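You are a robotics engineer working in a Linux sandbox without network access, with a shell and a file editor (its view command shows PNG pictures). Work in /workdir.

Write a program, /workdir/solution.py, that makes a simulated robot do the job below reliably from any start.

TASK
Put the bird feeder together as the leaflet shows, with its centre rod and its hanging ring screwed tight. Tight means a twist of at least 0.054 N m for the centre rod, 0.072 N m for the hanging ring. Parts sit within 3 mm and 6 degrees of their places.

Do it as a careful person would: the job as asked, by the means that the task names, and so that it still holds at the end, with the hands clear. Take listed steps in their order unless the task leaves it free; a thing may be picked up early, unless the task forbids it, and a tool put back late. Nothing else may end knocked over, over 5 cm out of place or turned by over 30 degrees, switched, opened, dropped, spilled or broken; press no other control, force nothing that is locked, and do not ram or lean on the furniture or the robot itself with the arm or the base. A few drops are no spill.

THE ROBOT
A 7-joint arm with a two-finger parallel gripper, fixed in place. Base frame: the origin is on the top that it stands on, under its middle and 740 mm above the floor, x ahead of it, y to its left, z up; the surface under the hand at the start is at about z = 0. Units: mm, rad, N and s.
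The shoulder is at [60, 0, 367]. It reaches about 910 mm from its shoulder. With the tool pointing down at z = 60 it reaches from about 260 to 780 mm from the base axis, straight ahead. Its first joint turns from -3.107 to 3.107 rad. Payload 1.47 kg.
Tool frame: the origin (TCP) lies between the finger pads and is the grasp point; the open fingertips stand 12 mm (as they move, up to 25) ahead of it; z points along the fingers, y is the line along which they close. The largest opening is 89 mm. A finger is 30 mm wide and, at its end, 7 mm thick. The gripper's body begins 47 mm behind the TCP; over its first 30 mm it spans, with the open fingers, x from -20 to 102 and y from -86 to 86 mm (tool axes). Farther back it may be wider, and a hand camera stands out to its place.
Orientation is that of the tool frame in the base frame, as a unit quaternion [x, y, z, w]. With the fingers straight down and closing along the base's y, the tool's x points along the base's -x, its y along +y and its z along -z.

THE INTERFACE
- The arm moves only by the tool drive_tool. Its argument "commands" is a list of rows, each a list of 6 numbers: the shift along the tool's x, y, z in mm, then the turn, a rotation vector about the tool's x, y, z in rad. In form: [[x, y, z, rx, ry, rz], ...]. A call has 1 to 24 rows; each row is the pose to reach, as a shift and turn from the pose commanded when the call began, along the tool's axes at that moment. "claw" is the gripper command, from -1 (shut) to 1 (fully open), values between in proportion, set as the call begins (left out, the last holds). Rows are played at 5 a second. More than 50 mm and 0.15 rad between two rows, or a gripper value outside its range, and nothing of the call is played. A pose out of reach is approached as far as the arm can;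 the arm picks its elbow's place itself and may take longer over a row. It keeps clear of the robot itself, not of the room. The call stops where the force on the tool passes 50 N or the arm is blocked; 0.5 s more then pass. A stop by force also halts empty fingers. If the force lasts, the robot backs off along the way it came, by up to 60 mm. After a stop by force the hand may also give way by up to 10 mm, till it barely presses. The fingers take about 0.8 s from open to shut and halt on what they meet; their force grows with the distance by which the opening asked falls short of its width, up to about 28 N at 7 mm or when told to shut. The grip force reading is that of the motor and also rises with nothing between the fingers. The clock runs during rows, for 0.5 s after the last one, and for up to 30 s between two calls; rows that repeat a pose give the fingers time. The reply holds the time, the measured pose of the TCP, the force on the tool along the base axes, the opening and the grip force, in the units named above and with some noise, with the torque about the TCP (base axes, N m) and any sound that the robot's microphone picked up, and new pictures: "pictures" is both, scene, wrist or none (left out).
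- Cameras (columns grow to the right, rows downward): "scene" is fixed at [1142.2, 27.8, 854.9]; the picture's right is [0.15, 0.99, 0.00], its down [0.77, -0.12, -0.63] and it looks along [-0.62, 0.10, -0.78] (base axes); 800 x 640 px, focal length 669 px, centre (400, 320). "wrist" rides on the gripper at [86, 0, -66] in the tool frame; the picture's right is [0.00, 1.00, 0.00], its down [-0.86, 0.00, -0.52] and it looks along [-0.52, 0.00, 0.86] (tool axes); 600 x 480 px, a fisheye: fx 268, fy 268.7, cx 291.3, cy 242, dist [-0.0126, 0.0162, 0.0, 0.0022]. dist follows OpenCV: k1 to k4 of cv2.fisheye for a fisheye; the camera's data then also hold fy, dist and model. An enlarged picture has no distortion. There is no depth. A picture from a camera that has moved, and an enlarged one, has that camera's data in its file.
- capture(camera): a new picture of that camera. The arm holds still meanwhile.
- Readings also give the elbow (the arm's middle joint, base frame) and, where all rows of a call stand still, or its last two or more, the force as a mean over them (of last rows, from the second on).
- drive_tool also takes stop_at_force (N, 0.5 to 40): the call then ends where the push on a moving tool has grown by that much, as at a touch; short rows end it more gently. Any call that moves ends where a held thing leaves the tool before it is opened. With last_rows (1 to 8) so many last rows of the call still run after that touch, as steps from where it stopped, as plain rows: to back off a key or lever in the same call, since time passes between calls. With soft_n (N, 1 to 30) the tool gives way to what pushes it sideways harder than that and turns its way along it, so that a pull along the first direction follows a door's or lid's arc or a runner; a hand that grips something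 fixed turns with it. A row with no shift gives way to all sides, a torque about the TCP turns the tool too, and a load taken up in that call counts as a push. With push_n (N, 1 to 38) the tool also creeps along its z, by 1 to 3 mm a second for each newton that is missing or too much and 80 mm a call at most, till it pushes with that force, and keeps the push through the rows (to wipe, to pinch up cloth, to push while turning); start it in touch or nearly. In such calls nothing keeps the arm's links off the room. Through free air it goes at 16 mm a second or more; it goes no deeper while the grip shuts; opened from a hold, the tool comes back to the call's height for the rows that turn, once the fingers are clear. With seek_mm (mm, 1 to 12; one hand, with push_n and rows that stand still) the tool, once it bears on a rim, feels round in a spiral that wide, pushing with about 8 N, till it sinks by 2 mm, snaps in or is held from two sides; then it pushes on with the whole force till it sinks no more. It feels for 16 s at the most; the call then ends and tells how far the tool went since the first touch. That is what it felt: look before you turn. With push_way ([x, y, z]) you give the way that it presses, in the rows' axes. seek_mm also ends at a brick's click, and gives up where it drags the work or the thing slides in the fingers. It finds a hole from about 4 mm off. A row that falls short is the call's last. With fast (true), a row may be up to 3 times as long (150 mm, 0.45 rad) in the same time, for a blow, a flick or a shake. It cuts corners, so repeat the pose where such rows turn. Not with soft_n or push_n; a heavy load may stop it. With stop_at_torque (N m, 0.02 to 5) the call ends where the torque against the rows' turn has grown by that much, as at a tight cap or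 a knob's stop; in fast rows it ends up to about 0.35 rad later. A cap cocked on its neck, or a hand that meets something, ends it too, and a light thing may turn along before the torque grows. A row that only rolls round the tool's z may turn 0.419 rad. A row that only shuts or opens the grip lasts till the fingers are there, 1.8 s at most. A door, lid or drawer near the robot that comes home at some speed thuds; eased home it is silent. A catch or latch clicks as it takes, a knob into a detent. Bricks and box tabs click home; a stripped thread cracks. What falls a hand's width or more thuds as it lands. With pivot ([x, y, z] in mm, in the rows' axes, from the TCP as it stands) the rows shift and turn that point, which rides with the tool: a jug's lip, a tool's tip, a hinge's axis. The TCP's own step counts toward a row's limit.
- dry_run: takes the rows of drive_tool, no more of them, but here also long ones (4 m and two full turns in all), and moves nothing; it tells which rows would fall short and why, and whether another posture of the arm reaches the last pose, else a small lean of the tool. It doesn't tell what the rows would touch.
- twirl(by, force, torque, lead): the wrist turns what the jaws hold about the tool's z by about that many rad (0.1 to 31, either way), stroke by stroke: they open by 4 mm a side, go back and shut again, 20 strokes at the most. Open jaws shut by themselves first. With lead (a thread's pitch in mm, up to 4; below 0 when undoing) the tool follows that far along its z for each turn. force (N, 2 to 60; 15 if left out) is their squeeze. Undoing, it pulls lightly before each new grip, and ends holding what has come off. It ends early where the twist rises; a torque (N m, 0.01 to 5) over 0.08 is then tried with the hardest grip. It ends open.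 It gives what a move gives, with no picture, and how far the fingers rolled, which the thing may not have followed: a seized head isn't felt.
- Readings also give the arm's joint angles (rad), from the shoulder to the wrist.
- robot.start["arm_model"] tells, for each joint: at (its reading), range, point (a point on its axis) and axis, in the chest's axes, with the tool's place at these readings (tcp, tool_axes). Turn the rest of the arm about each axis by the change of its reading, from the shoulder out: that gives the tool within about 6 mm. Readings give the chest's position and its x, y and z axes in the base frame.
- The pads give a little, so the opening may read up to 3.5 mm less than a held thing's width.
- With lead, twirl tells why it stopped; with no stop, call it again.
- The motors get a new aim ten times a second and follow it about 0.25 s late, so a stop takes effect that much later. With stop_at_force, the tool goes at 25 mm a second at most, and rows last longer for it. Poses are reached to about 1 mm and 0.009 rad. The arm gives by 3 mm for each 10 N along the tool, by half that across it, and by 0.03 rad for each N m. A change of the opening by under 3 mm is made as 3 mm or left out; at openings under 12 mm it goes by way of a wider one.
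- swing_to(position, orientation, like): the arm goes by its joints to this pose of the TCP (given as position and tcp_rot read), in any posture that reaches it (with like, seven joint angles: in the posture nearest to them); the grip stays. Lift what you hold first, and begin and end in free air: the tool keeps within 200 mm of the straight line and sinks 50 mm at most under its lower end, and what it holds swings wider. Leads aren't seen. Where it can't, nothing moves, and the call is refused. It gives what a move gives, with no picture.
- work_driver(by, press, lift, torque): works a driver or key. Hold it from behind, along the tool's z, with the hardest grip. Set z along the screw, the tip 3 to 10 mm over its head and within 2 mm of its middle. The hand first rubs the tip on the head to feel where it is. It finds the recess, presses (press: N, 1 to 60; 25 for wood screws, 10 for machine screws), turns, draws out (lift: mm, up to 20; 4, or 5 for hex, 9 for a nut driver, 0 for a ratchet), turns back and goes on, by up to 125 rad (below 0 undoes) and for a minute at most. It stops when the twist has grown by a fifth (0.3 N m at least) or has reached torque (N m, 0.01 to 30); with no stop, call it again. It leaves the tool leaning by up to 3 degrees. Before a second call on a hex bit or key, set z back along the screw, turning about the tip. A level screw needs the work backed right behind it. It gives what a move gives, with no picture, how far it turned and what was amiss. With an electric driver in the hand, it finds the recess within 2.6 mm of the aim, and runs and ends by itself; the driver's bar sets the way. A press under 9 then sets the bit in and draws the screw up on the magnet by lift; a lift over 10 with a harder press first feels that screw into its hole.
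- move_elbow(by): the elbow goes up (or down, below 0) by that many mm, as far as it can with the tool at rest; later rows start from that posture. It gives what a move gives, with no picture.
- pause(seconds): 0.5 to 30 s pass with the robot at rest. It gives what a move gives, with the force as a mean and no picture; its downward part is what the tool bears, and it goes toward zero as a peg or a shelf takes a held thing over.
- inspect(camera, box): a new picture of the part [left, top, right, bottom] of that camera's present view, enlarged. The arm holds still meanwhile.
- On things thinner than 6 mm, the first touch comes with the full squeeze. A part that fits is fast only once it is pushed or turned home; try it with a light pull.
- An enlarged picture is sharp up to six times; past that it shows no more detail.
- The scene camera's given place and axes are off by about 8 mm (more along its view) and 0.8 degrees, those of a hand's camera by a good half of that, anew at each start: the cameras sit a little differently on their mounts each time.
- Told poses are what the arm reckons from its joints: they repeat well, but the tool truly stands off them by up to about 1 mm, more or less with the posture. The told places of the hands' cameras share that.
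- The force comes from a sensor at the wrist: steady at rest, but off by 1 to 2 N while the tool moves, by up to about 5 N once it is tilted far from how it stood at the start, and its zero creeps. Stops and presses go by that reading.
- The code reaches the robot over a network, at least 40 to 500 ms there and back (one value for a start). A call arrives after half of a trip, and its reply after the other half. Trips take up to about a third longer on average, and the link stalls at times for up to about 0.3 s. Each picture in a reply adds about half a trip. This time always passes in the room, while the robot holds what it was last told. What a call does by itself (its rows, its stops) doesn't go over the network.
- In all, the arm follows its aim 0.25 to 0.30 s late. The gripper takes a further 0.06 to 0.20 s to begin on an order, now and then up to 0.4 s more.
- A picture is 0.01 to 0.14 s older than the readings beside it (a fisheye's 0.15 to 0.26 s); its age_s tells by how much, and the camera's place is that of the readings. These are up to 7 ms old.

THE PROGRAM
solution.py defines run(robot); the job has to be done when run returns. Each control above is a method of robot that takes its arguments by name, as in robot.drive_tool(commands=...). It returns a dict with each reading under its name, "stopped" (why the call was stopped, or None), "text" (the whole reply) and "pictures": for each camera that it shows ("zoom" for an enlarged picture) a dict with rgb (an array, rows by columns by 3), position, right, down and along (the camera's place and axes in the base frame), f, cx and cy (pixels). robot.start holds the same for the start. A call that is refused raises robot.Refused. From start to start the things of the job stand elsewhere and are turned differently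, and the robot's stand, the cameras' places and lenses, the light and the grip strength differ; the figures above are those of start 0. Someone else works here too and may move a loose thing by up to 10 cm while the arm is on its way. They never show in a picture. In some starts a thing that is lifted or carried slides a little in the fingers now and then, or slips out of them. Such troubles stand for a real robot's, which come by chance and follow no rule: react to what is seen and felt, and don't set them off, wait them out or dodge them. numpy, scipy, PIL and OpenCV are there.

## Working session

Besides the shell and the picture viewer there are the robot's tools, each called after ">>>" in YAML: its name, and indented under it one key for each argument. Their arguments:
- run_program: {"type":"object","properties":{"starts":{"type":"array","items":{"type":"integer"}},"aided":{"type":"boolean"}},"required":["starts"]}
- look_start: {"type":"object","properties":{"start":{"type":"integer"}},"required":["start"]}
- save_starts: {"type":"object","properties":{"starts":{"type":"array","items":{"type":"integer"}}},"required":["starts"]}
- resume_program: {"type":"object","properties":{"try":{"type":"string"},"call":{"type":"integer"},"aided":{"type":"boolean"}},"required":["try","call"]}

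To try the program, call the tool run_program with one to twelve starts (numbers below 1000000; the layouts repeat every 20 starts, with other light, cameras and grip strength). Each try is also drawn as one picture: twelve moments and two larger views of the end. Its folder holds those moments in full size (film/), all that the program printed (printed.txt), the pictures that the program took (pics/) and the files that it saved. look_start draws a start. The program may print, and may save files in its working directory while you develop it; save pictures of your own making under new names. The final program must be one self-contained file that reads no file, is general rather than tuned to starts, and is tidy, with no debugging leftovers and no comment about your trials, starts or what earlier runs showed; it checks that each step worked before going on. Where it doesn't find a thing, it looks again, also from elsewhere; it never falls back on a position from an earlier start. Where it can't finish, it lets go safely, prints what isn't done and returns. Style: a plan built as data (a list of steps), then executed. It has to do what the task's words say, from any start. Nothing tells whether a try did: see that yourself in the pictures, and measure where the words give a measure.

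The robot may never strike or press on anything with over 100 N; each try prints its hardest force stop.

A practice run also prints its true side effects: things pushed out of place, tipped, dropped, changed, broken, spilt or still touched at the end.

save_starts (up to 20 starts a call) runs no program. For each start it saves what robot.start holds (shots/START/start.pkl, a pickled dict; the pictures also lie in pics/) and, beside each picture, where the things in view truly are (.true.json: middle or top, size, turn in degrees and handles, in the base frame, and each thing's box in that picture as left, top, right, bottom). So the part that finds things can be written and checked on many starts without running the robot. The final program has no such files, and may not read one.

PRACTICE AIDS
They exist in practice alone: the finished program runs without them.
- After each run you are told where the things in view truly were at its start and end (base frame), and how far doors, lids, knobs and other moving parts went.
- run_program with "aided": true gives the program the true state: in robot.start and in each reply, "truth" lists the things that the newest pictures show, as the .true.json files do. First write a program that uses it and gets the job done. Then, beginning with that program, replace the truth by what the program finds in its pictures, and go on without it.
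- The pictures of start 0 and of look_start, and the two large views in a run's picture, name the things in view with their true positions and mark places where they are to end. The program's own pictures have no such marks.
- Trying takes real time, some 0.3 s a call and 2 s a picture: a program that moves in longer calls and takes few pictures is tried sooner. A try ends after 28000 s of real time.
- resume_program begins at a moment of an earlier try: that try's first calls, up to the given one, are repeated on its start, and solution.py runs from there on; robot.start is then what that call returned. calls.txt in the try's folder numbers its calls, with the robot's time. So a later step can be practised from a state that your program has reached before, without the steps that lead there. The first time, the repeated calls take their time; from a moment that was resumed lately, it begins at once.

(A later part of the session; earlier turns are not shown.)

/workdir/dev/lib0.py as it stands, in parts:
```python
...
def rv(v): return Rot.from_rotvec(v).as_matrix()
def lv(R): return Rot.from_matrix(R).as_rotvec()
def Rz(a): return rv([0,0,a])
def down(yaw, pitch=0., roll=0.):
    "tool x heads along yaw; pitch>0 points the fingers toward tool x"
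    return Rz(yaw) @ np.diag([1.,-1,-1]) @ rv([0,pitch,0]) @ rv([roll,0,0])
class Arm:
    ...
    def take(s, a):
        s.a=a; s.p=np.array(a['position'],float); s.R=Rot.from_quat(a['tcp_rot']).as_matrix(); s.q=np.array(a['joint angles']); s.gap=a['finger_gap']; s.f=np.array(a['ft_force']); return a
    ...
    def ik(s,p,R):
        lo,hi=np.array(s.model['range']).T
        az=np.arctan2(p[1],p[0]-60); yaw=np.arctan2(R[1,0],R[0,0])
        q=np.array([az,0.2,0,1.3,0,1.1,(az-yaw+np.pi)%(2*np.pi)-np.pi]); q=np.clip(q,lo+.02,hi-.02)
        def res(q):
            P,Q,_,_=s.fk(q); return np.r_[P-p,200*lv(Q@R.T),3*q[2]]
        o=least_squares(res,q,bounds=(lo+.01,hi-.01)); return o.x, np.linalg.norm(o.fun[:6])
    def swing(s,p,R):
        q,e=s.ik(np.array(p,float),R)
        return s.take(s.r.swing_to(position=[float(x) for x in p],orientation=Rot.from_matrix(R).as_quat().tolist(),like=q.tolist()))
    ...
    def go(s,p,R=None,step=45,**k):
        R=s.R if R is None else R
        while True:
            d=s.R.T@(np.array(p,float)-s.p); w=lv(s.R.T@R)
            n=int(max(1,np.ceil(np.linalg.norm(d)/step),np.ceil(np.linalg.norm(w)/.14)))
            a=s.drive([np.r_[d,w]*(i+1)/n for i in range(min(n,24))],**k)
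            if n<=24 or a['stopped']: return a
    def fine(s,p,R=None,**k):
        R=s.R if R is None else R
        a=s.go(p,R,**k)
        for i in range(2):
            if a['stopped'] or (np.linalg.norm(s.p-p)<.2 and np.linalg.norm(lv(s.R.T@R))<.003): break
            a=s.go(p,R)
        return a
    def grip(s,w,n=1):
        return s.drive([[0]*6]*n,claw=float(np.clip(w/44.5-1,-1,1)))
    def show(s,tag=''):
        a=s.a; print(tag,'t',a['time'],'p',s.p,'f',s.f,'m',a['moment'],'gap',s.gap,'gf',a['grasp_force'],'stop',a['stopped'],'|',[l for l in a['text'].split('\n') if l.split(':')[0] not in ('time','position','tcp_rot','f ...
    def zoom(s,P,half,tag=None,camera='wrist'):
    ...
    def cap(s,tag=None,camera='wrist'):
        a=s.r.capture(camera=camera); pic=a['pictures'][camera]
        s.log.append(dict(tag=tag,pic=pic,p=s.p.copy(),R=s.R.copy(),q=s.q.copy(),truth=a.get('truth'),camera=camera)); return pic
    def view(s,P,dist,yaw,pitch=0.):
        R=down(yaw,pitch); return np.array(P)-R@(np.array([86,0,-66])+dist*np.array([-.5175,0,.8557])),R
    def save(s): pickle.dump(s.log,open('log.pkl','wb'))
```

```bash
cd /workdir; cut -c1-420 runs/004_start0/printed.txt | head -60; ls runs/004_start0 runs/004_start0/pics | head -20
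```

```text
swing t 4.0 p [572.5  41.8 306.1] f [ 0.   0.2 -0.1] m [-0.04, 0.0, -0.01] gap 88.9 gf 0.0 stop None | []
[ 0.1   0.17 -0.02  1.9   0.    1.08  0.08]
go t 5.5 p [572.6  42.5 205.3] f [0.2 0.1 0.1] m [-0.01, 0.03, 0.0] gap 88.9 gf 0.1 stop None | ["joints allow a turn about the tool's z of: [3.142, -3.316]"]
[572.25  42.   205.71] [ 0.  0. -0.] [ 0.1   0.3  -0.02  2.03  0.01  0.82  0.08] 4.401994228363037
{'position': array([660.3,  40.9, 271.5]), 'right': array([-0., -1.,  0.]), 'down': array([-0.86,  0.  ,  0.52]), 'along': array([-0.52,  0.  , -0.86]), 'f': 649.4, 'cx': 299.2, 'cy': 301.2, 'age_s': 0.214} (600, 600, 3) [180, 152, 403, 331]
go t 9.9 p [502.3 111.2 204.9] f [ 0.1  0.1 -0.1] m [-0.01, 0.03, 0.0] gap 88.9 gf 0.1 stop None | ["joints allow a turn about the tool's z of: [4.363, -1.745]"]
[503.   111.25 205.71] [ 0.01 -0.    0.01] [ 0.04  0.13  0.21  2.27 -0.04  0.74 -1.3 ] 9.229979038238525
{'position': array([503.2, 195.9, 271.2]), 'right': array([1.  , 0.  , 0.01]), 'down': array([-0.  , -0.86,  0.52]), 'along': array([ 0.01, -0.52, -0.86]), 'f': 649.4, 'cx': 305.5, 'cy': 301.4, 'age_s': 0.238} (600, 600, 3) [178, 152, 401, 331]
go t 16.0 p [501.7   5.5 205.8] f [ 0.2 -0.1  0.1] m [0.0, 0.04, 0.0] gap 88.9 gf 0.0 stop None | ['out of reach, approached as far as the arm can: row 18 (row 18: joint 7 at its end (1 is at the shoulder); short by 3.0 mm and 0.052 rad)', "joints allow a turn about the tool's z of: [6.109, 0.0]", 'the forearm leant on something, up to 19 N']
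[503.   -27.25 205.71] [ 0.    0.   -0.74] [-1.28  1.68  1.85  2.19 -1.5   1.86 -3.06] 14.630256652832031
{'position': array([444.4, -59.6, 272. ]), 'right': array([-0.74,  0.68,  0.  ]), 'down': array([0.58, 0.63, 0.52]), 'along': array([ 0.35,  0.38, -0.85]), 'f': 568.5, 'cx': 236.6, 'cy': 395.6, 'age_s': 0.216} (600, 600, 3) [194, 112, 432, 302]
go t 20.7 p [455.5  90.5 206.1] f [-0.1  0.1  0. ] m [-0.02, -0.02, 0.0] gap 88.9 gf 0.1 stop None | ["joints allow a turn about the tool's z of: [4.363, -1.745]"]
[454.03  90.97 205.71] [ 0.  0. -0.] [-1.18  1.61  1.83  2.32 -1.43  1.79 -1.2 ] 18.88922357559204
{'position': array([395.5, 150.4, 272. ]), 'right': array([0.71, 0.71, 0.  ]), 'down': array([ 0.6 , -0.61,  0.52]), 'along': array([ 0.37, -0.37, -0.85]), 'f': 644.8, 'cx': 303.9, 'cy': 307.1, 'age_s': 0.22} (600, 600, 3) [178, 150, 402, 329]
go t 24.5 p [490.   29.1 216.3] f [-0.2  0.   0.2] m [0.0, -0.02, 0.0] gap 88.9 gf 0.0 stop None | ["joints allow a turn about the tool's z of: [2.967, -2.967]"]
[490.39  29.39 217.11] [-0.01  0.    0.  ] [-1.64  1.7   1.73  2.49 -1.54  1.34  0.05] 22.285205841064453
{'position': array([527.2,  63.7, 312.9]), 'right': array([ 0.71, -0.71, -0.  ]), 'down': array([-0.7 , -0.71,  0.11]), 'along': array([-0.08, -0.08, -0.99]), 'f': 645.4, 'cx': 297.7, 'cy': 304.3, 'age_s': 0.22} (600, 600, 3) [180, 151, 404, 330]
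go t 28.9 p [552.   -7.2 206.1] f [-0.1  0.3  0.1] m [-0.04, -0.02, 0.01] gap 88.9 gf 0.1 stop None | ["joints allow a turn about the tool's z of: [2.094, -4.538]"]
[551.97  -6.97 205.71] [-0.  0. -0.] [-1.23  1.41  1.7   2.01 -1.37  1.62  1.59] 26.858388900756836
{'position': array([614. , -70.1, 272.2]), 'right': array([-0.71, -0.7 , -0.  ]), 'down': array([-0.6 ,  0.61,  0.52]), 'along': array([-0.36,  0.37, -0.86]), 'f': 649.4, 'cx': 299.2, 'cy': 301.2, 'age_s': 0.211} (600, 600, 3) [180, 152, 403, 331]
go t 32.7 p [526.2  65.6 145.6] f [0.1 0.1 0. ] m [-0.02, 0.02, 0.0] gap 88.9 gf 0.1 stop None | ["joints allow a turn about the tool's z of: [2.793, -3.142]"]
[526.35  65.35 145.81] [-0.  0. -0.] [-1.13  1.52  1.61  2.12 -1.51  1.59  0.21] 30.545776844024658
{'position': array([589.5, 124.7, 212. ]), 'right': array([ 0.7 , -0.71, -0.  ]), 'down': array([-0.61, -0.6 ,  0.52]), 'along': array([-0.37, -0.36, -0.86]), 'f': 459.0, 'cx': 299.3, 'cy': 301.0, 'age_s': 0.215} (600, 600, 3) [146, 125, 437, 358]
go t 35.7 p [302.2 253.  311.2] f [ 0.2 -0.2  0.4] m [0.03, 0.04, 0.03] gap 88.9 gf 0.0 stop None | ["joints allow a turn about the tool's z of: [2.967, -4.014]"]
go t 42.2 p [232.7 338.4 289.4] f [ 0.   0.1 -0.1] m [-0.03, 0.0, 0.0] gap 88.9 gf 0.1 stop None | ["joints allow a turn about the tool's z of: [4.014, -2.793]"]
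go t 49.6 p [351.3 218.2 293.7] f [0.1 0.  0. ] m [-0.01, 0.01, 0.0] gap 88.9 gf 0.1 stop stopped in row 20: the arm was blocked (upper arm on something outside); the commanded pose is now the measured one | ['out of reach, approached as far as the arm can: row 19 (row 19: joint 2, 7 at its end (1 is at the shoulder); short by 10.0 mm and 0.14 rad)', "joints allow a turn about the tool's z of: [6.283, 0.0]", 'the upp
go t 53.5 p [352.6 218.6 295.8] f [-0.1  0.2 -0.1] m [-0.03, -0.01, -0.01] gap 88.9 gf 0.1 stop stopped in row 2: the arm was blocked; the commanded pose is now the measured one | ['out of reach, approached as far as the arm can: row 1 (row 1: joint 2, 7 at its end (1 is at the shoulder); short by 3.0 mm and 0.07 rad)', "joints allow a turn about the tool's z of: [6.283, 0.0]", 'the upper arm leant on something, up t
[('feeder base', [503.0, 42.0, 13.0], [182.0, 182.0, 26.0]), ('seed cone', [729.0, -30.0, 21.0], [54.0, 51.0, 34.0]), ('grooved post', [431.0, 255.0, 54.0], [16.0, 16.0, 100.0]), ('clear pane', [160.0, 221.0, 44.0], [71.0, 3.0, 80.0]), ('perch', [258.0, 124.0, 25.0], [88.0, 12.0, 42.0]), ('grooved post', [397.0, 289.0, 54.0], [16.0, 16.0, 100.0]), ('clear pane', [194.0, 255.0, 44.0], [71.0, 3.0, 80.0]), ('perch', [29
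go t 57.3 p [354.3 216.5 298.4] f [-0.1  0.  -0.1] m [0.01, -0.02, -0.01] gap 88.9 gf 0.1 stop stopped in row 1: the arm was blocked (upper arm on something outside); the commanded pose is now the measured one | ['out of reach, approached as far as the arm can: row 1 (row 1: joint 2, 7 at its end (1 is at the shoulder); short by 33.0 mm and 0.105 rad)', "joints allow a turn about the tool's z of: [6.283, 0.0]", 'the 
Traceback (most recent call last):
  File "solution.py", line 92, in run
    for P,h in (([815,-130,16],75),([640,-154,24],80),([729,-30,21],40),([705,-240,15],75)): A.zoom(P,h,'part')
                                                                                             ~~~~~~^^^^^^^^^^^^
  File "solution.py", line 60, in zoom
    a=s.r.inspect(camera=camera,box=box)
Refused: -19 is not a number from 0 to 480
runs/004_start0:
calls.txt
film
film.png
log.pkl
pics
printed.txt
solution.py

runs/004_start0/pics:
000_scene.json
000_scene.png
000_wrist.json
000_wrist.png
004_wrist.json
004_wrist.png
005_zoom.json
005_zoom.png
007_zoom.json
007_zoom.png
```

```bash
cd /workdir; cat > dev/mont.py <<'EOF'
import sys,pickle,numpy as np,cv2
def mont(ims,cols,path,size=None):
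    size=size or max(max(i.shape[:2]) for i in ims)
    rows=(len(ims)+cols-1)//cols; W=np.zeros((rows*size,cols*size,3),np.uint8)
    for k,i in enumerate(ims):
        s=size/max(i.shape[:2]); j=cv2.resize(i,None,fx=s,fy=s,interpolation=cv2.INTER_AREA if s<1 else cv2.INTER_CUBIC) if s!=1 else i.copy()
        j=np.ascontiguousarray(j[:size,:size]); cv2.putText(j,str(k),(3,14),0,.5,(255,255,0),1)
        W[(k//cols)*size:(k//cols)*size+j.shape[0],(k%cols)*size:(k%cols)*size+j.shape[1]]=j
    cv2.imwrite(path,W[...,::-1])
if __name__=='__main__':
    L=pickle.load(open(sys.argv[1]+'/log.pkl','rb'))
    if len(sys.argv)==2:
        print([(i,l['tag']) for i,l in enumerate(L)])
    else:
        idx=eval(sys.argv[2]); mont([L[i]['pic']['rgb'] for i in idx],int(sys.argv[3]),'/workdir/pics/m.png',int(sys.argv[4]) if len(sys.argv)>4 else None)
EOF
python3 dev/mont.py runs/004_start0; python3 dev/mont.py runs/004_start0 "[0,1,6,8,9,10]" 3
```

```text
[(0, 'base'), (1, 'base'), (2, 'base'), (3, 'base'), (4, 'base'), (5, 'base'), (6, 'base'), (7, 'base'), (8, 'base'), (9, 'tray1'), (10, 'tray1'), (11, 'part'), (12, 'part'), (13, 'part'), (14, 'part'), (15, 'tray1'), (16, 'part'), (17, 'part'), (18, 'part'), (19, 'part'), (20, 'tray1'), (21, 'part'), (22, 'part'), (23, 'part'), (24, 'part'), (25, 'tray1'), (26, 'part'), (27, 'part'), (28, 'part'), (29, 'part'), (30, 'tray2'), (31, 'tray2'), (32, 'part')]
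```

View /workdir/pics/m.png

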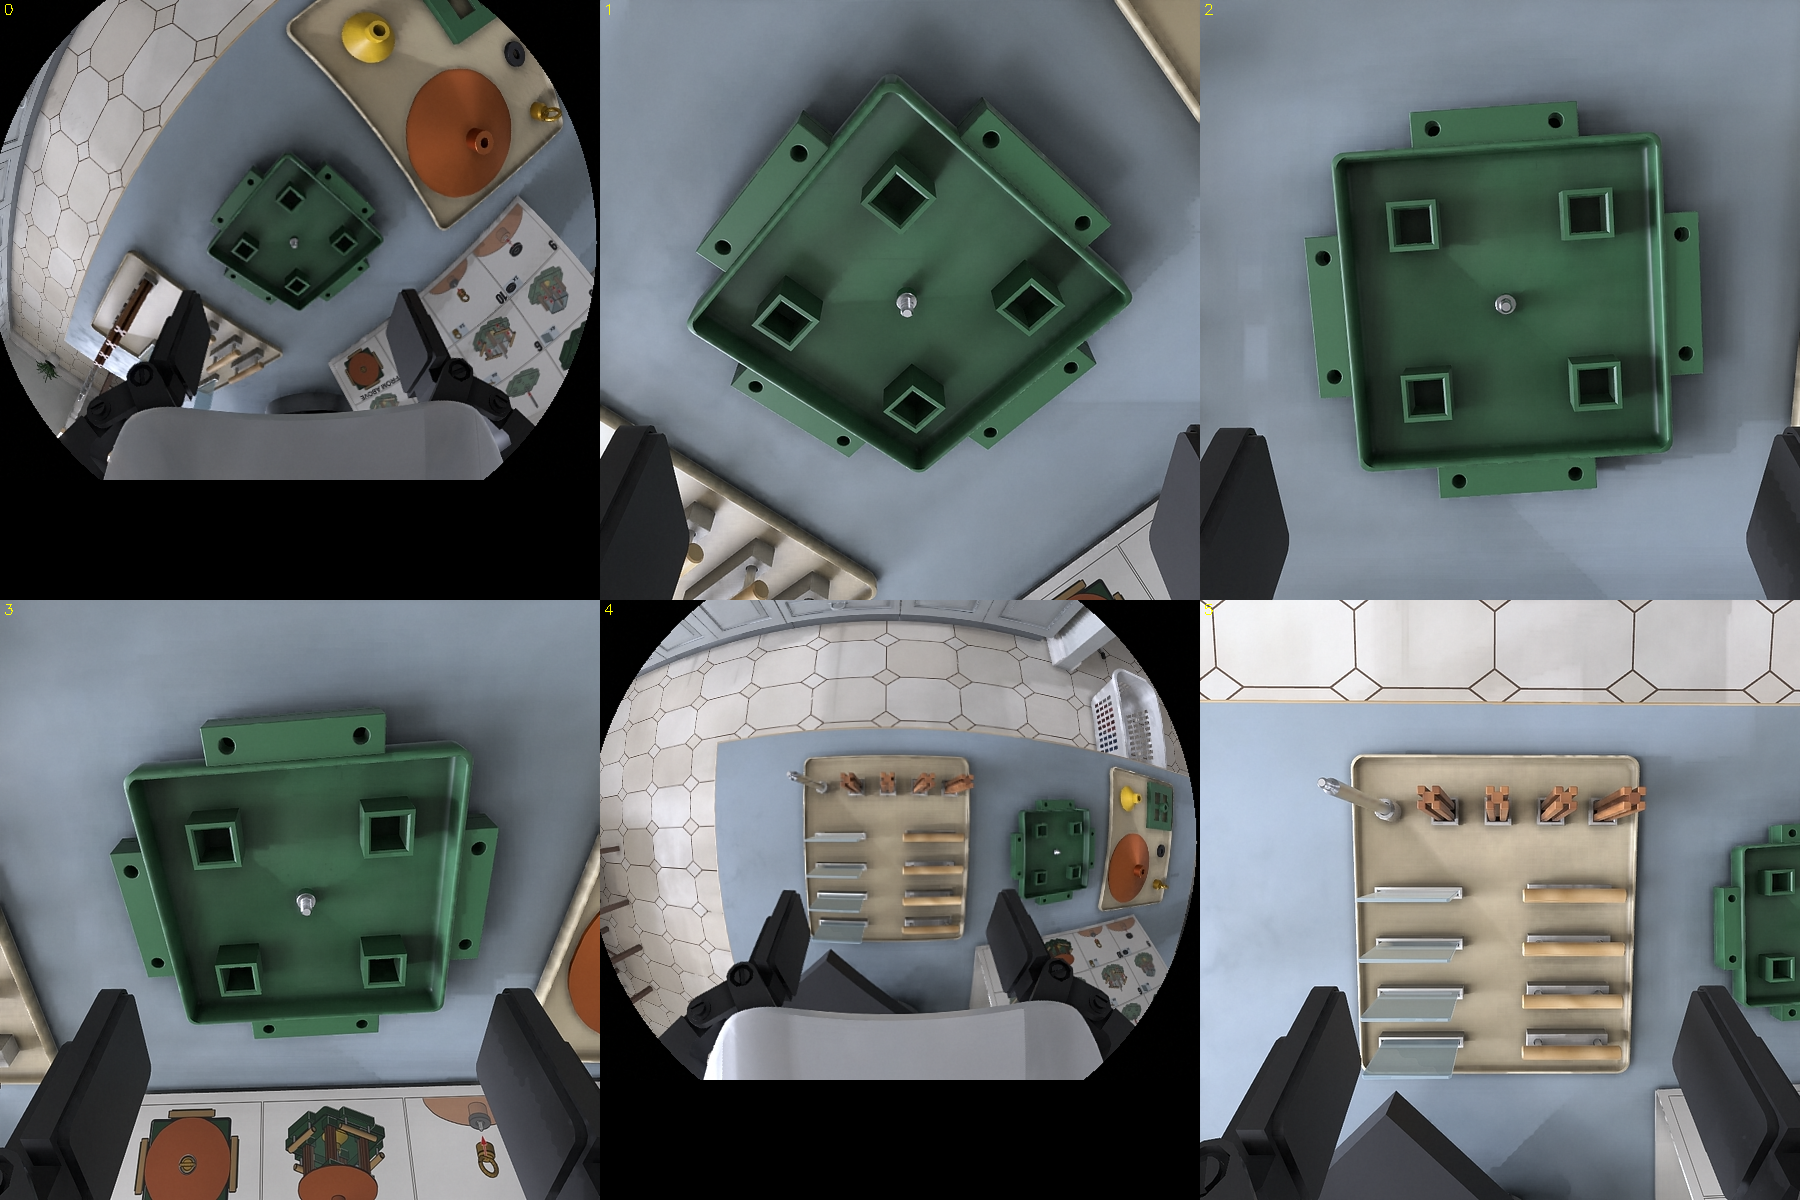

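```bash
cd /workdir; python3 dev/mont.py runs/004_start0 "[11,12,14,16,17,18]" 3; python3 - <<'EOF'
import pickle,numpy as np
np.set_printoptions(precision=3,suppress=True,linewidth=200)
L=pickle.load(open('/workdir/runs/004_start0/log.pkl','rb'))
for l in L[:16]:
    p=l['pic']; print(l['tag'], l['R'].T@(p['position']-l['p']), l['R'].T@p['along'], l['R'].T@p['right'],p['f'],p['cx'],p['cy'],l.get('box'))
EOF
```

```text
base [ 87.438   1.325 -66.35 ] [-0.515 -0.     0.857] [-0.001  1.    -0.   ] 268.0 291.3 242.0 None
base [ 87.438   1.425 -66.55 ] [-0.515 -0.     0.857] [-0.001  1.    -0.   ] 649.4 299.2 301.2 [180, 152, 403, 331]
base [ 84.69    2.061 -66.287] [-0.516 -0.002  0.857] [-0.003  1.     0.001] 649.4 305.5 301.4 [178, 152, 401, 331]
base [ 86.598  -1.659 -66.346] [-0.518 -0.001  0.855] [-0.001  1.     0.001] 568.5 236.6 395.6 [194, 112, 432, 302]
base [ 84.538  -0.168 -66.213] [-0.516 -0.     0.856] [-0.  1. -0.] 644.8 303.9 307.1 [178, 150, 402, 329]
base [ 86.445   1.848 -66.555] [-0.516 -0.001  0.857] [-0.003  1.    -0.001] 268.0 291.3 242.0 None
base [ 86.509   1.777 -66.525] [-0.516 -0.001  0.857] [-0.002  1.    -0.001] 645.4 297.7 304.3 [180, 151, 404, 330]
base [ 88.268   0.24  -66.168] [-0.517 -0.003  0.856] [-0.003  1.     0.001] 649.4 299.2 301.2 [180, 152, 403, 331]
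base [ 86.431   2.802 -66.562] [-0.516 -0.003  0.856] [-0.005  1.     0.   ] 459.0 299.3 301.0 [146, 125, 437, 358]
tray1 [ 86.837   2.141 -65.872] [-0.517 -0.002  0.856] [-0.     1.     0.002] 268.0 291.3 242.0 None
tray1 [ 87.028   2.495 -65.78 ] [-0.517 -0.003  0.856] [-0.001  1.     0.003] 439.2 303.2 302.2 [140, 121, 440, 361]
part [ 86.964   2.566 -65.81 ] [-0.517 -0.003  0.856] [-0.001  1.     0.003] 1005.9 167.4 557.7 [250, 124, 393, 238]
part [ 87.028   2.495 -65.78 ] [-0.517 -0.003  0.856] [-0.001  1.     0.003] 1162.8 111.7 26.0 [267, 249, 392, 349]
part [ 87.028   2.495 -65.78 ] [-0.517 -0.003  0.856] [-0.001  1.     0.003] 1107.3 562.7 173.9 [169, 217, 300, 321]
part [ 87.028   2.495 -65.78 ] [-0.517 -0.003  0.856] [-0.001  1.     0.003] 890.2 633.9 547.0 [136, 123, 281, 239]
tray1 [ 84.672   0.299 -66.47 ] [-0.516 -0.001  0.857] [-0.003  1.    -0.001] 439.2 305.7 302.2 [139, 121, 439, 361]
```

View /workdir/pics/m.png

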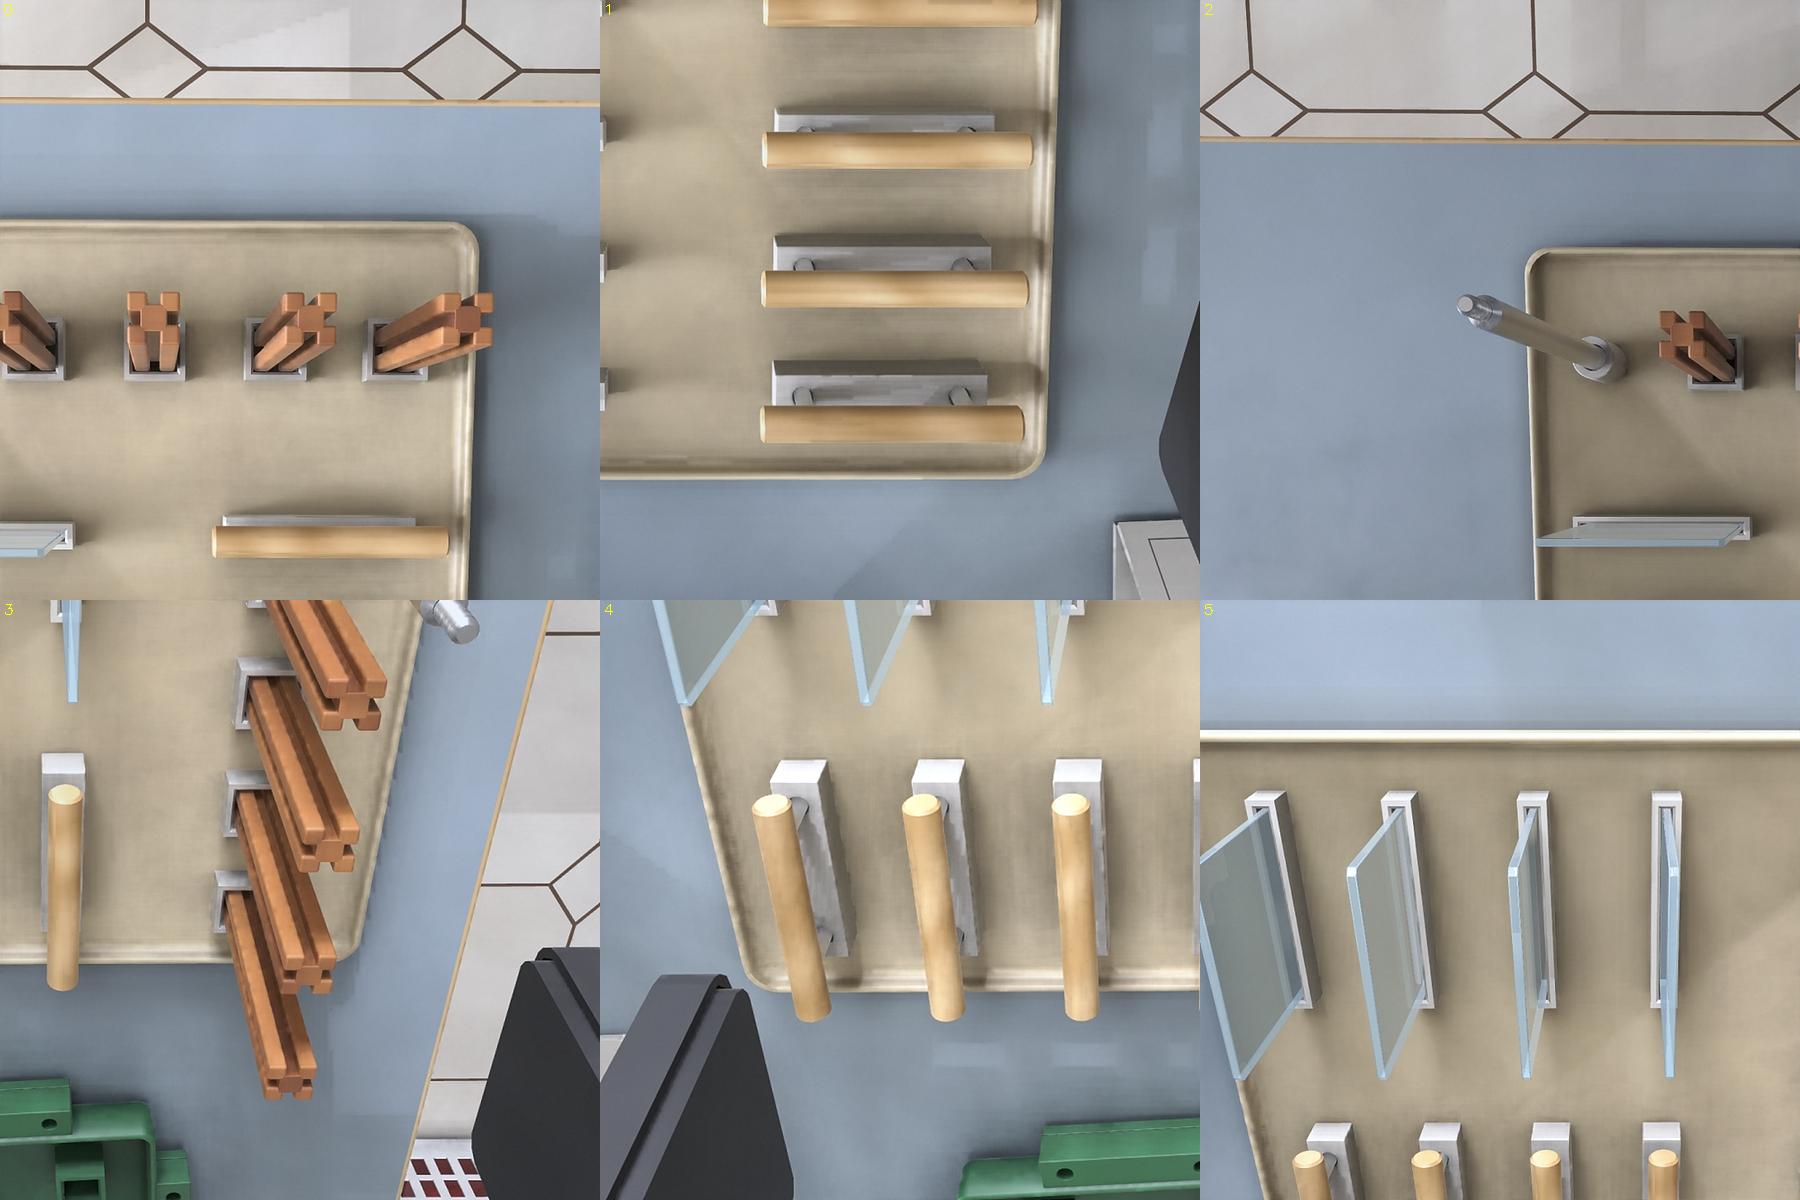

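```bash
cd /workdir
cat > dev/cal1.py <<'EOF'
import sys; sys.path.insert(0,'/workdir/dev')
from lib0 import *
np.set_printoptions(precision=4)
L=pickle.load(open('/workdir/runs/004_start0/log.pkl','rb'))
def camR(p): return np.array([p['right'],p['down'],p['along']]).T
M0=np.array([[0,1,0],[-.8557,0,-.5175],[-.5175,0,.8557]]).T; m0=np.array([86,0,-66.])
def res(x):
    o=[]
    for l in L:
        W=rv(x[:3]); R=W@l['R']@rv(x[6:9])@M0; p=W@(l['p']+l['R']@(m0+x[9:12]))+x[3:6]
        o+=list(p-l['pic']['position'])+list(100*lv(R@camR(l['pic']).T))
    return np.array(o)
o=least_squares(res,np.zeros(12)); print(o.x); print(o.fun.reshape(-1,6)[[0,2,3,4,5,7,8,9,15,20,25,30]].round(2))
# holes
def proj(pic,P,R=None,c=None):
    R=camR(pic) if R is None else R; c=pic['position'] if c is None else c
    v=(P-c)@R; return np.c_[pic['cx']+pic['f']*v[:,0]/v[:,2],pic['cy']+pic['f']*v[:,1]/v[:,2]]
def holes(a,b,z,yaw,c):
    H=[Rz(yaw+k*np.pi/2)@np.array([a,s*b,0]) for k in range(4) for s in(-1,1)]
    return np.array(H)+[c[0],c[1],z]
obs=[]
from mont import mont
vis=[]
for i in (1,2,3,4,6,7,8):
    l=L[i]; pic=l['pic']; g=pic['rgb'][...,1].astype(np.float32); U=proj(pic,holes(84,28,20,np.radians(139),[503,42]))
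    im=pic['rgb'].copy()
    for j,u in enumerate(U):
        r=3*pic['f']/280
        d=cv2.GaussianBlur(g,(0,0),r*1.6)-cv2.GaussianBlur(g,(0,0),r*.6)
        x,y=u.astype(int); w=14
        if min(x,y)<w+10 or max(x,y)>590-w: continue
        s=d[y-w:y+w+1,x-w:x+w+1]; k=np.unravel_index(s.argmax(),s.shape); c=np.array([x-w+k[1],y-w+k[0]],float)
        gs=cv2.GaussianBlur(g,(0,0),.7)
        for it in range(2):
            pts=[]
            for a in np.arange(24)*np.pi/12:
                t=np.arange(r*.4,r*1.6,.25); v=cv2.remap(gs,(c[0]+t*np.cos(a)).astype('f')[None],(c[1]+t*np.sin(a)).astype('f')[None],1)[0]
                gr=v[4:]-v[:-4]; tt=t[2:-2][gr.argmax()]; pts.append(c+tt*np.array([np.cos(a),np.sin(a)]))
            e=cv2.fitEllipse(np.array(pts,'f')); c=np.array(e[0])
        cv2.ellipse(im,e,(255,0,0),1); cv2.circle(im,tuple(u.astype(int)),1,(255,255,0))
        obs.append((i,j,c,max(e[1])))
    vis.append(im)
mont(vis[:6],3,'/workdir/pics/m.png')
pickle.dump(obs,open('/tmp/obs.pkl','wb'))
for mode in('tcp','cam'):
    def res(x):
        H=holes(x[0],x[1],x[2],x[3],x[4:6]); o=[]
        for i,j,c,_ in obs:
            l=L[i]
            if mode=='tcp': R=l['R']@rv(x[6:9])@M0; p=l['p']+l['R']@(m0+x[9:12])
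            else: T=camR(l['pic'])@M0.T; R=T@rv(x[6:9])@M0; p=l['pic']['position']+T@x[9:12]
            o+=list(proj(l['pic'],H[j:j+1],R,p)[0]-c)
        return np.array(o)
    o=least_squares(res,np.r_[84,28,20,np.radians(139),503,42,np.zeros(6)],loss='soft_l1'); print(mode,o.x,np.sqrt(np.mean(o.fun**2)))
    r=o.fun.reshape(-1,2)
    for i in (1,2,3,4,6,7,8):
        k=[n for n,q in enumerate(obs) if q[0]==i]; print(i,r[k].mean(0),r[k].std(0), np.mean([obs[n][3]/L[i]['pic']['f']*np.linalg.norm(L[i]['pic']['position']-[503,42,20]) for n in k]))
EOF
python3 dev/cal1.py
```

```text
[ 0.      0.0001 -0.0002  1.1916 -1.1788  1.5605  0.0005  0.0012  0.0017  0.273   0.347   1.1673]
[[ 0.07 -0.36 -0.04  0.06  0.16 -0.13]
 [-0.44  0.27  0.03 -0.07 -0.01  0.14]
 [-0.05  0.31 -0.   -0.15  0.18 -0.1 ]
 [ 0.41  0.31  0.13 -0.04  0.06 -0.16]
 [ 0.57  0.15 -0.14  0.03  0.11  0.13]
 [-0.27  0.01  0.15 -0.11  0.04  0.1 ]
 [-0.6   0.3  -0.24 -0.01  0.06  0.28]
 [-0.   -0.06  0.33 -0.04 -0.11 -0.24]
 [ 0.23 -0.06 -0.09 -0.17  0.03  0.13]
 [ 0.2  -0.18  0.02 -0.1  -0.06  0.02]
 [-0.02  0.1  -0.21 -0.    0.02 -0.04]
 [-0.29 -0.08 -0.06 -0.03 -0.02 -0.05]]
tcp [ 82.3308  27.749   21.2944   2.4216 502.5615  41.9497  -0.0046   0.0048   0.004    2.7733  -3.4193  -5.2542] 0.44634600409319747
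1 [0.4929 0.0484] [0.1235 0.0754] 6.946055200725166
2 [0.0431 0.4863] [0.0905 0.0953] 6.917529455791937
3 [-0.022   0.0039] [0.2779 0.261 ] 7.225745444493171
4 [ 0.2488 -0.7532] [0.226  0.2654] 6.887641396125081
6 [-0.2335 -0.0073] [0.1852 0.1813] 6.784426837468574
7 [-0.6035 -0.0533] [0.055  0.0711] 7.016091609419343
8 [0.1078 0.3001] [0.5895 0.6517] 6.382863678619498
cam [ 82.5428  27.8209  21.6094   2.4295 504.0722  40.6234  -0.0047   0.003   -0.0062   2.9147  -4.8205  -5.7201] 0.37378769528163897
1 [-0.1648  0.2105] [0.1129 0.2226] 6.946055200725166
2 [-0.1917  0.4345] [0.1555 0.1973] 6.917529455791937
3 [ 0.0555 -0.1106] [0.1479 0.1787] 7.225745444493171
4 [ 0.4849 -0.2601] [0.1574 0.1826] 6.887641396125081
6 [ 0.1064 -0.0194] [0.2002 0.1188] 6.784426837468574
7 [-0.2043 -0.418 ] [0.1468 0.1108] 7.016091609419343
8 [-0.0315  0.3183] [0.4368 0.7031] 6.382863678619498
```

```bash
cd /workdir; ls . dev runs
python3 - <<'EOF'
import re
s=open('/workdir/dev/lib0.py').read()
s=s.replace("""        a=s.r.inspect(camera=camera,box=box)
""","""        a=s.r.inspect(camera=camera,box=box)
        if 'position' in a: s.take(a)
""").replace("""a=s.r.capture(camera=camera); pic=a['pictures'][camera]
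""","""a=s.r.capture(camera=camera); pic=a['pictures'][camera]
        if 'position' in a: s.take(a)
""")
s=s.replace("""    def fine(s""","""    def move(s,p,R=None,**k):
        "straight line; the yaw goes the way that joint 7 allows"
        R=s.R if R is None else R; p=np.array(p,float)
        q,e=s.ik(p,R)
        if e>1: print('UNREACHABLE',p,e)
        if abs(q[6]-s.q[6])>2.0 or abs(s.q[2])>.5:
            s.swing(p,R)
        return s.go(p,R,**k)
    def fine(s""")
open('/workdir/dev/lib0.py','w').write(s)
EOF
cat > dev/e2.py <<'EOF'
def run(robot):
    A=Arm(robot); t0=time.time()
    try:
        B=np.array([503,42,15.])
        for k,(yaw,pitch,d) in enumerate([(0,0,300),(70,0,260),(135,0,300),(45,25,260),(-45,0,260),(-100,0,300),(-20,-20,300)]):
            p,R=A.view(B,d,np.radians(yaw),np.radians(pitch))
            if k==0: A.swing(p+[0,0,100],R)
            A.move(p,R); A.show('go'); p0=A.p.copy(); R0=A.R.copy()
            pic=A.zoom(B,100,'base'); print(A.p-p0,lv(R0.T@A.R),A.q, [k for k in A.a])
            if k in(1,4): A.zoom(B,25,'stud'); A.zoom(B+Rz(np.radians(139))@[38,38,10],25,'socket');  A.zoom(B+Rz(np.radians(139))@[82,28,5],25,'hole')
        T=np.array([700,-160,20.])
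        for k,(yaw,pitch,d) in enumerate([(0,25,330),(70,10,330),(150,0,330),(-90,0,330)]):
            p,R=A.view(T,d,np.radians(yaw),np.radians(pitch))
            if A.ik(p,R)[1]>1: print('skip',k); continue
            A.move(p,R); A.show('go')
            if k==0:A.cap('tray2')
            A.zoom(T,170,'tray2')
            for P,h in (([815,-130,16],75),([640,-154,24],80),([729,-30,21],40),([705,-240,15],75)):
                try: A.zoom(P,h,'part')
                except robot.Refused as e: print(e)
        print([ (t['name'],t['centre'],t['size']) for t in A.log[-1]['truth']])
        A.move([560,60,300],down(np.radians(100)))
        for w in (89,60,40,20,10,0):
            A.grip(w,3); A.show('grip'); A.zoom(A.p,45,'grip%d'%w); A.zoom(A.p+[0,0,40],100,'gs%d'%w,'scene')
        A.move([560,60,300],down(np.radians(10)))
        for w in (0,20,89):
            A.grip(w,3);A.zoom(A.p+[0,0,40],100,'gs%d'%w,'scene')
    finally:
        A.save()
EOF
cat dev/lib0.py dev/e2.py > solution.py
```

```text
.:
dev
pics
runs
shots
solution.py
start0

dev:
cal1.py
e1.py
lib0.py
mont.py

runs:
002_start0
004_start0
```

>>> run_program:
  starts: [0]
  aided: true

```text
start 0: the program ran to its end; ended at 91 s after 75 calls; force stops 0; side effects: none; picture: runs/005_start0/film.png
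truly, at the start (base frame, mm): feeder base middle [503.0, 42.0, 13.0], turned 139.0 degrees; seed cone middle [729.0, -30.0, 21.0], turned 133.0 degrees; grooved post middle [431.0, 255.0, 54.0], turned 135.0 degrees; clear pane middle [160.0, 221.0, 44.0], turned 135.0 degrees; perch middle [258.0, 124.0, 25.0], turned 135.0 degrees; grooved post middle [397.0, 289.0, 54.0], turned 135.0 degrees; clear pane middle [194.0, 255.0, 44.0], turned 135.0 degrees; perch middle [291.0, 157.0, 25.0], turned 135.0 degrees; grooved post middle [363.0, 323.0, 54.0], turned 135.0 degrees; clear pane middle [227.0, 288.0, 44.0], turned 135.0 degrees; perch middle [325.0, 190.0, 25.0], turned 135.0 degrees; grooved post middle [329.0, 356.0, 54.0], turned 135.0 degrees; clear pane middle [260.0, 321.0, 44.0], turned 135.0 degrees; perch middle [358.0, 224.0, 25.0], turned 135.0 degrees; top frame middle [815.0, -130.0, 16.0], turned 133.0 degrees; copper roof middle [640.0, -154.0, 24.0], turned 133.0 degrees
truly, at the end (base frame, mm): feeder base middle [503.0, 42.0, 13.0], turned 139.0 degrees; seed cone middle [729.0, -30.0, 21.0], turned 133.0 degrees; grooved post middle [431.0, 255.0, 54.0], turned 135.0 degrees; clear pane middle [160.0, 221.0, 44.0], turned 135.0 degrees; perch middle [258.0, 124.0, 25.0], turned 135.0 degrees; grooved post middle [397.0, 289.0, 54.0], turned 135.0 degrees; clear pane middle [194.0, 255.0, 44.0], turned 135.0 degrees; perch middle [291.0, 157.0, 25.0], turned 135.0 degrees; grooved post middle [363.0, 323.0, 54.0], turned 135.0 degrees; clear pane middle [227.0, 288.0, 44.0], turned 135.0 degrees; perch middle [325.0, 190.0, 25.0], turned 135.0 degrees; grooved post middle [329.0, 356.0, 54.0], turned 135.0 degrees; clear pane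 middle [260.0, 321.0, 44.0], turned 135.0 degrees; perch middle [358.0, 224.0, 25.0], turned 135.0 degrees; top frame middle [815.0, -130.0, 16.0], turned 133.0 degrees; copper roof middle [640.0, -154.0, 24.0], turned 133.0 degrees
he tool's z of: [4.712, -1.92]"]
go t 46.0 p [ 626.3 -117.6  236.1] f [ 0.2 -0.2 -0.3] m [0.03, 0.05, 0.0] gap 88.9 gf 0.0 stop None | ["joints allow a turn about the tool's z of: [6.283, -0.698]"]
go t 55.2 p [ 700.2 -244.6  236.4] f [-0.1  0.1 -0.3] m [-0.03, -0.02, 0.0] gap 88.9 gf 0.1 stop None | ["joints allow a turn about the tool's z of: [2.094, -4.538]"]
[('feeder base', [503.0, 42.0, 13.0], [182.0, 182.0, 26.0]), ('seed cone', [729.0, -30.0, 21.0], [54.0, 51.0, 34.0]), ('grooved post', [431.0, 255.0, 54.0], [16.0, 16.0, 100.0]), ('clear pane', [160.0, 221.0, 44.0], [71.0, 3.0, 80.0]), ('perch', [258.0, 124.0, 25.0], [88.0, 12.0, 42.0]), ('grooved post', [397.0, 289.0, 54.0], [16.0, 16.0, 100.0]), ('clear pane', [194.0, 255.0, 44.0], [71.0, 3.0, 80.0]), ('perch', [291.0, 157.0, 25.0], [88.0, 12.0, 42.0]), ('grooved post', [363.0, 323.0, 54.0], [16.0, 16.0, 100.0]), ('clear pane', [227.0, 288.0, 44.0], [71.0, 3.0, 80.0]), ('perch', [325.0, 190.0, 25.0], [88.0, 12.0, 42.0]), ('grooved post', [329.0, 356.0, 54.0], [16.0, 16.0, 100.0]), ('clear pane', [260.0, 321.0, 44.0], [71.0, 3.0, 80.0]), ('perch', [358.0, 224.0, 25.0], [88.0, 12.0, 42.0]), ('top frame', [815.0, -130.0, 16.0], [105.0, 105.0, 23.0]), ('copper roof', [640.0, -154.0, 24.0], [156.0, 156.0, 40.0])]
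grip t 64.8 p [560.2  59.6 300. ] f [-0.2  0.1  0. ] m [-0.01, -0.04, -0.01] gap 88.9 gf 0.0 stop None | ['mean force: [-0.13, 0.13, 0.02]', "joints allow a turn about the tool's z of: [4.712, -1.396]"]
grip t 67.9 p [560.2  59.6 300. ] f [-0.1  0.1  0.1] m [-0.01, -0.02, 0.0] gap 59.8 gf 0.0 stop None | ['mean force: [-0.15, 0.14, -0.01]', "joints allow a turn about the tool's z of: [4.712, -1.396]"]
grip t 70.9 p [560.2  59.6 300. ] f [-0.2  0.1  0. ] m [-0.02, -0.02, -0.01] gap 39.9 gf 0.2 stop None | ['mean force: [-0.16, 0.13, 0.01]', "joints allow a turn about the tool's z of: [4.712, -1.396]"]
grip t 73.9 p [560.2  59.6 300. ] f [ 0.   0.1 -0.1] m [-0.01, 0.0, -0.01] gap 19.9 gf 0.1 stop None | ['mean force: [-0.13, 0.11, 0.01]', "joints allow a turn about the tool's z of: [4.712, -1.396]"]
grip t 76.6 p [560.2  59.6 300. ] f [0.  0.1 0. ] m [-0.01, 0.0, -0.01] gap 10.1 gf 0.0 stop None | ['mean force: [-0.12, 0.09, -0.02]', "joints allow a turn about the tool's z of: [4.712, -1.396]"]
grip t 79.4 p [560.2  59.6 300. ] f [-0.1  0.  -0.1] m [0.01, -0.02, -0.01] gap 0.0 gf 22.8 stop None | ['mean force: [-0.14, 0.08, -0.05]', "joints allow a turn about the tool's z of: [4.712, -1.396]"]
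```

```bash
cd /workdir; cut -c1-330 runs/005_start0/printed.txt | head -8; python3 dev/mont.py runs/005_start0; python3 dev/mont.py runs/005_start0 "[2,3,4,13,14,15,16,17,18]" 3
```

```text
go t 5.5 p [572.6  42.  205.6] f [0.1 0.1 0. ] m [-0.02, 0.02, 0.0] gap 88.9 gf 0.1 stop None | ["joints allow a turn about the tool's z of: [3.142, -3.316]"]
[0. 0. 0.] [0. 0. 0.] [ 0.08  0.3  -0.    2.03  0.    0.81  0.08] ['stopped', 'text', 'time', 'position', 'tcp_rot', 'ft_force', 'moment', 'finger_gap', 'grasp_force', 'joint angles', 'elbow', "joints allow a turn about the tool's z of", 'chest position', 'chest axes', 'truth', 'pictures']
go t 8.7 p [518.6  86.9 171.8] f [ 0.3 -0.1  0.1] m [0.03, 0.06, -0.02] gap 88.9 gf 0.1 stop None | ["joints allow a turn about the tool's z of: [4.189, -2.793]"]
[0. 0. 0.] [0. 0. 0.] [ 0.    0.24  0.19  2.24 -0.08  0.67 -0.98] ['stopped', 'text', 'time', 'position', 'tcp_rot', 'ft_force', 'moment', 'finger_gap', 'grasp_force', 'joint angles', 'elbow', "joints allow a turn about the tool's z of", 'chest position', 'chest axes', 'truth', 'pictures']
go t 13.6 p [454.6  91.1 205.2] f [ 0.   0.1 -0.1] m [-0.01, 0.0, 0.0] gap 88.9 gf 0.0 stop None | ["joints allow a turn about the tool's z of: [5.061, -0.873]"]
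[0. 0. 0.] [0. 0. 0.] [-0.07 -0.02  0.29  2.45  0.01  0.71 -2.14] ['stopped', 'text', 'time', 'position', 'tcp_rot', 'ft_force', 'moment', 'finger_gap', 'grasp_force', 'joint angles', 'elbow', "joints allow a turn about the tool's z of", 'chest position', 'chest axes', 'truth', 'pictures']
go t 17.5 p [486.5  25.8 176.6] f [ 0.1 -0.1  0.1] m [0.02, 0.0, 0.02] gap 88.9 gf 0.1 stop None | ["joints allow a turn about the tool's z of: [4.538, -1.396]"]
[0. 0. 0.] [0. 0. 0.] [-0.15  0.03  0.19  2.58  0.96  0.35 -1.63] ['stopped', 'text', 'time', 'position', 'tcp_rot', 'ft_force', 'moment', 'finger_gap', 'grasp_force', 'joint angles', 'elbow', "joints allow a turn about the tool's z of", 'chest position', 'chest axes', 'truth', 'pictures']
[(0, 'base'), (1, 'base'), (2, 'stud'), (3, 'socket'), (4, 'hole'), (5, 'base'), (6, 'base'), (7, 'base'), (8, 'stud'), (9, 'socket'), (10, 'hole'), (11, 'base'), (12, 'base'), (13, 'tray2'), (14, 'tray2'), (15, 'part'), (16, 'part'), (17, 'part'), (18, 'part'), (19, 'tray2'), (20, 'part'), (21, 'part'), (22, 'part'), (23, 'part'), (24, 'tray2'), (25, 'part'), (26, 'part'), (27, 'part'), (28, 'part'), (29, 'tray2'), (30, 'part'), (31, 'part'), (32, 'part'), (33, 'part'), (34, 'grip89'), (35, 'gs89'), (36, 'grip60'), (37, 'gs60'), (38, 'grip40'), (39, 'gs40'), (40, 'grip20'), (41, 'gs20'), (42, 'grip10'), (43, 'gs10'), (44, 'grip0'), (45, 'gs0'), (46, 'gs0'), (47, 'gs20'), (48, 'gs89')]
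```

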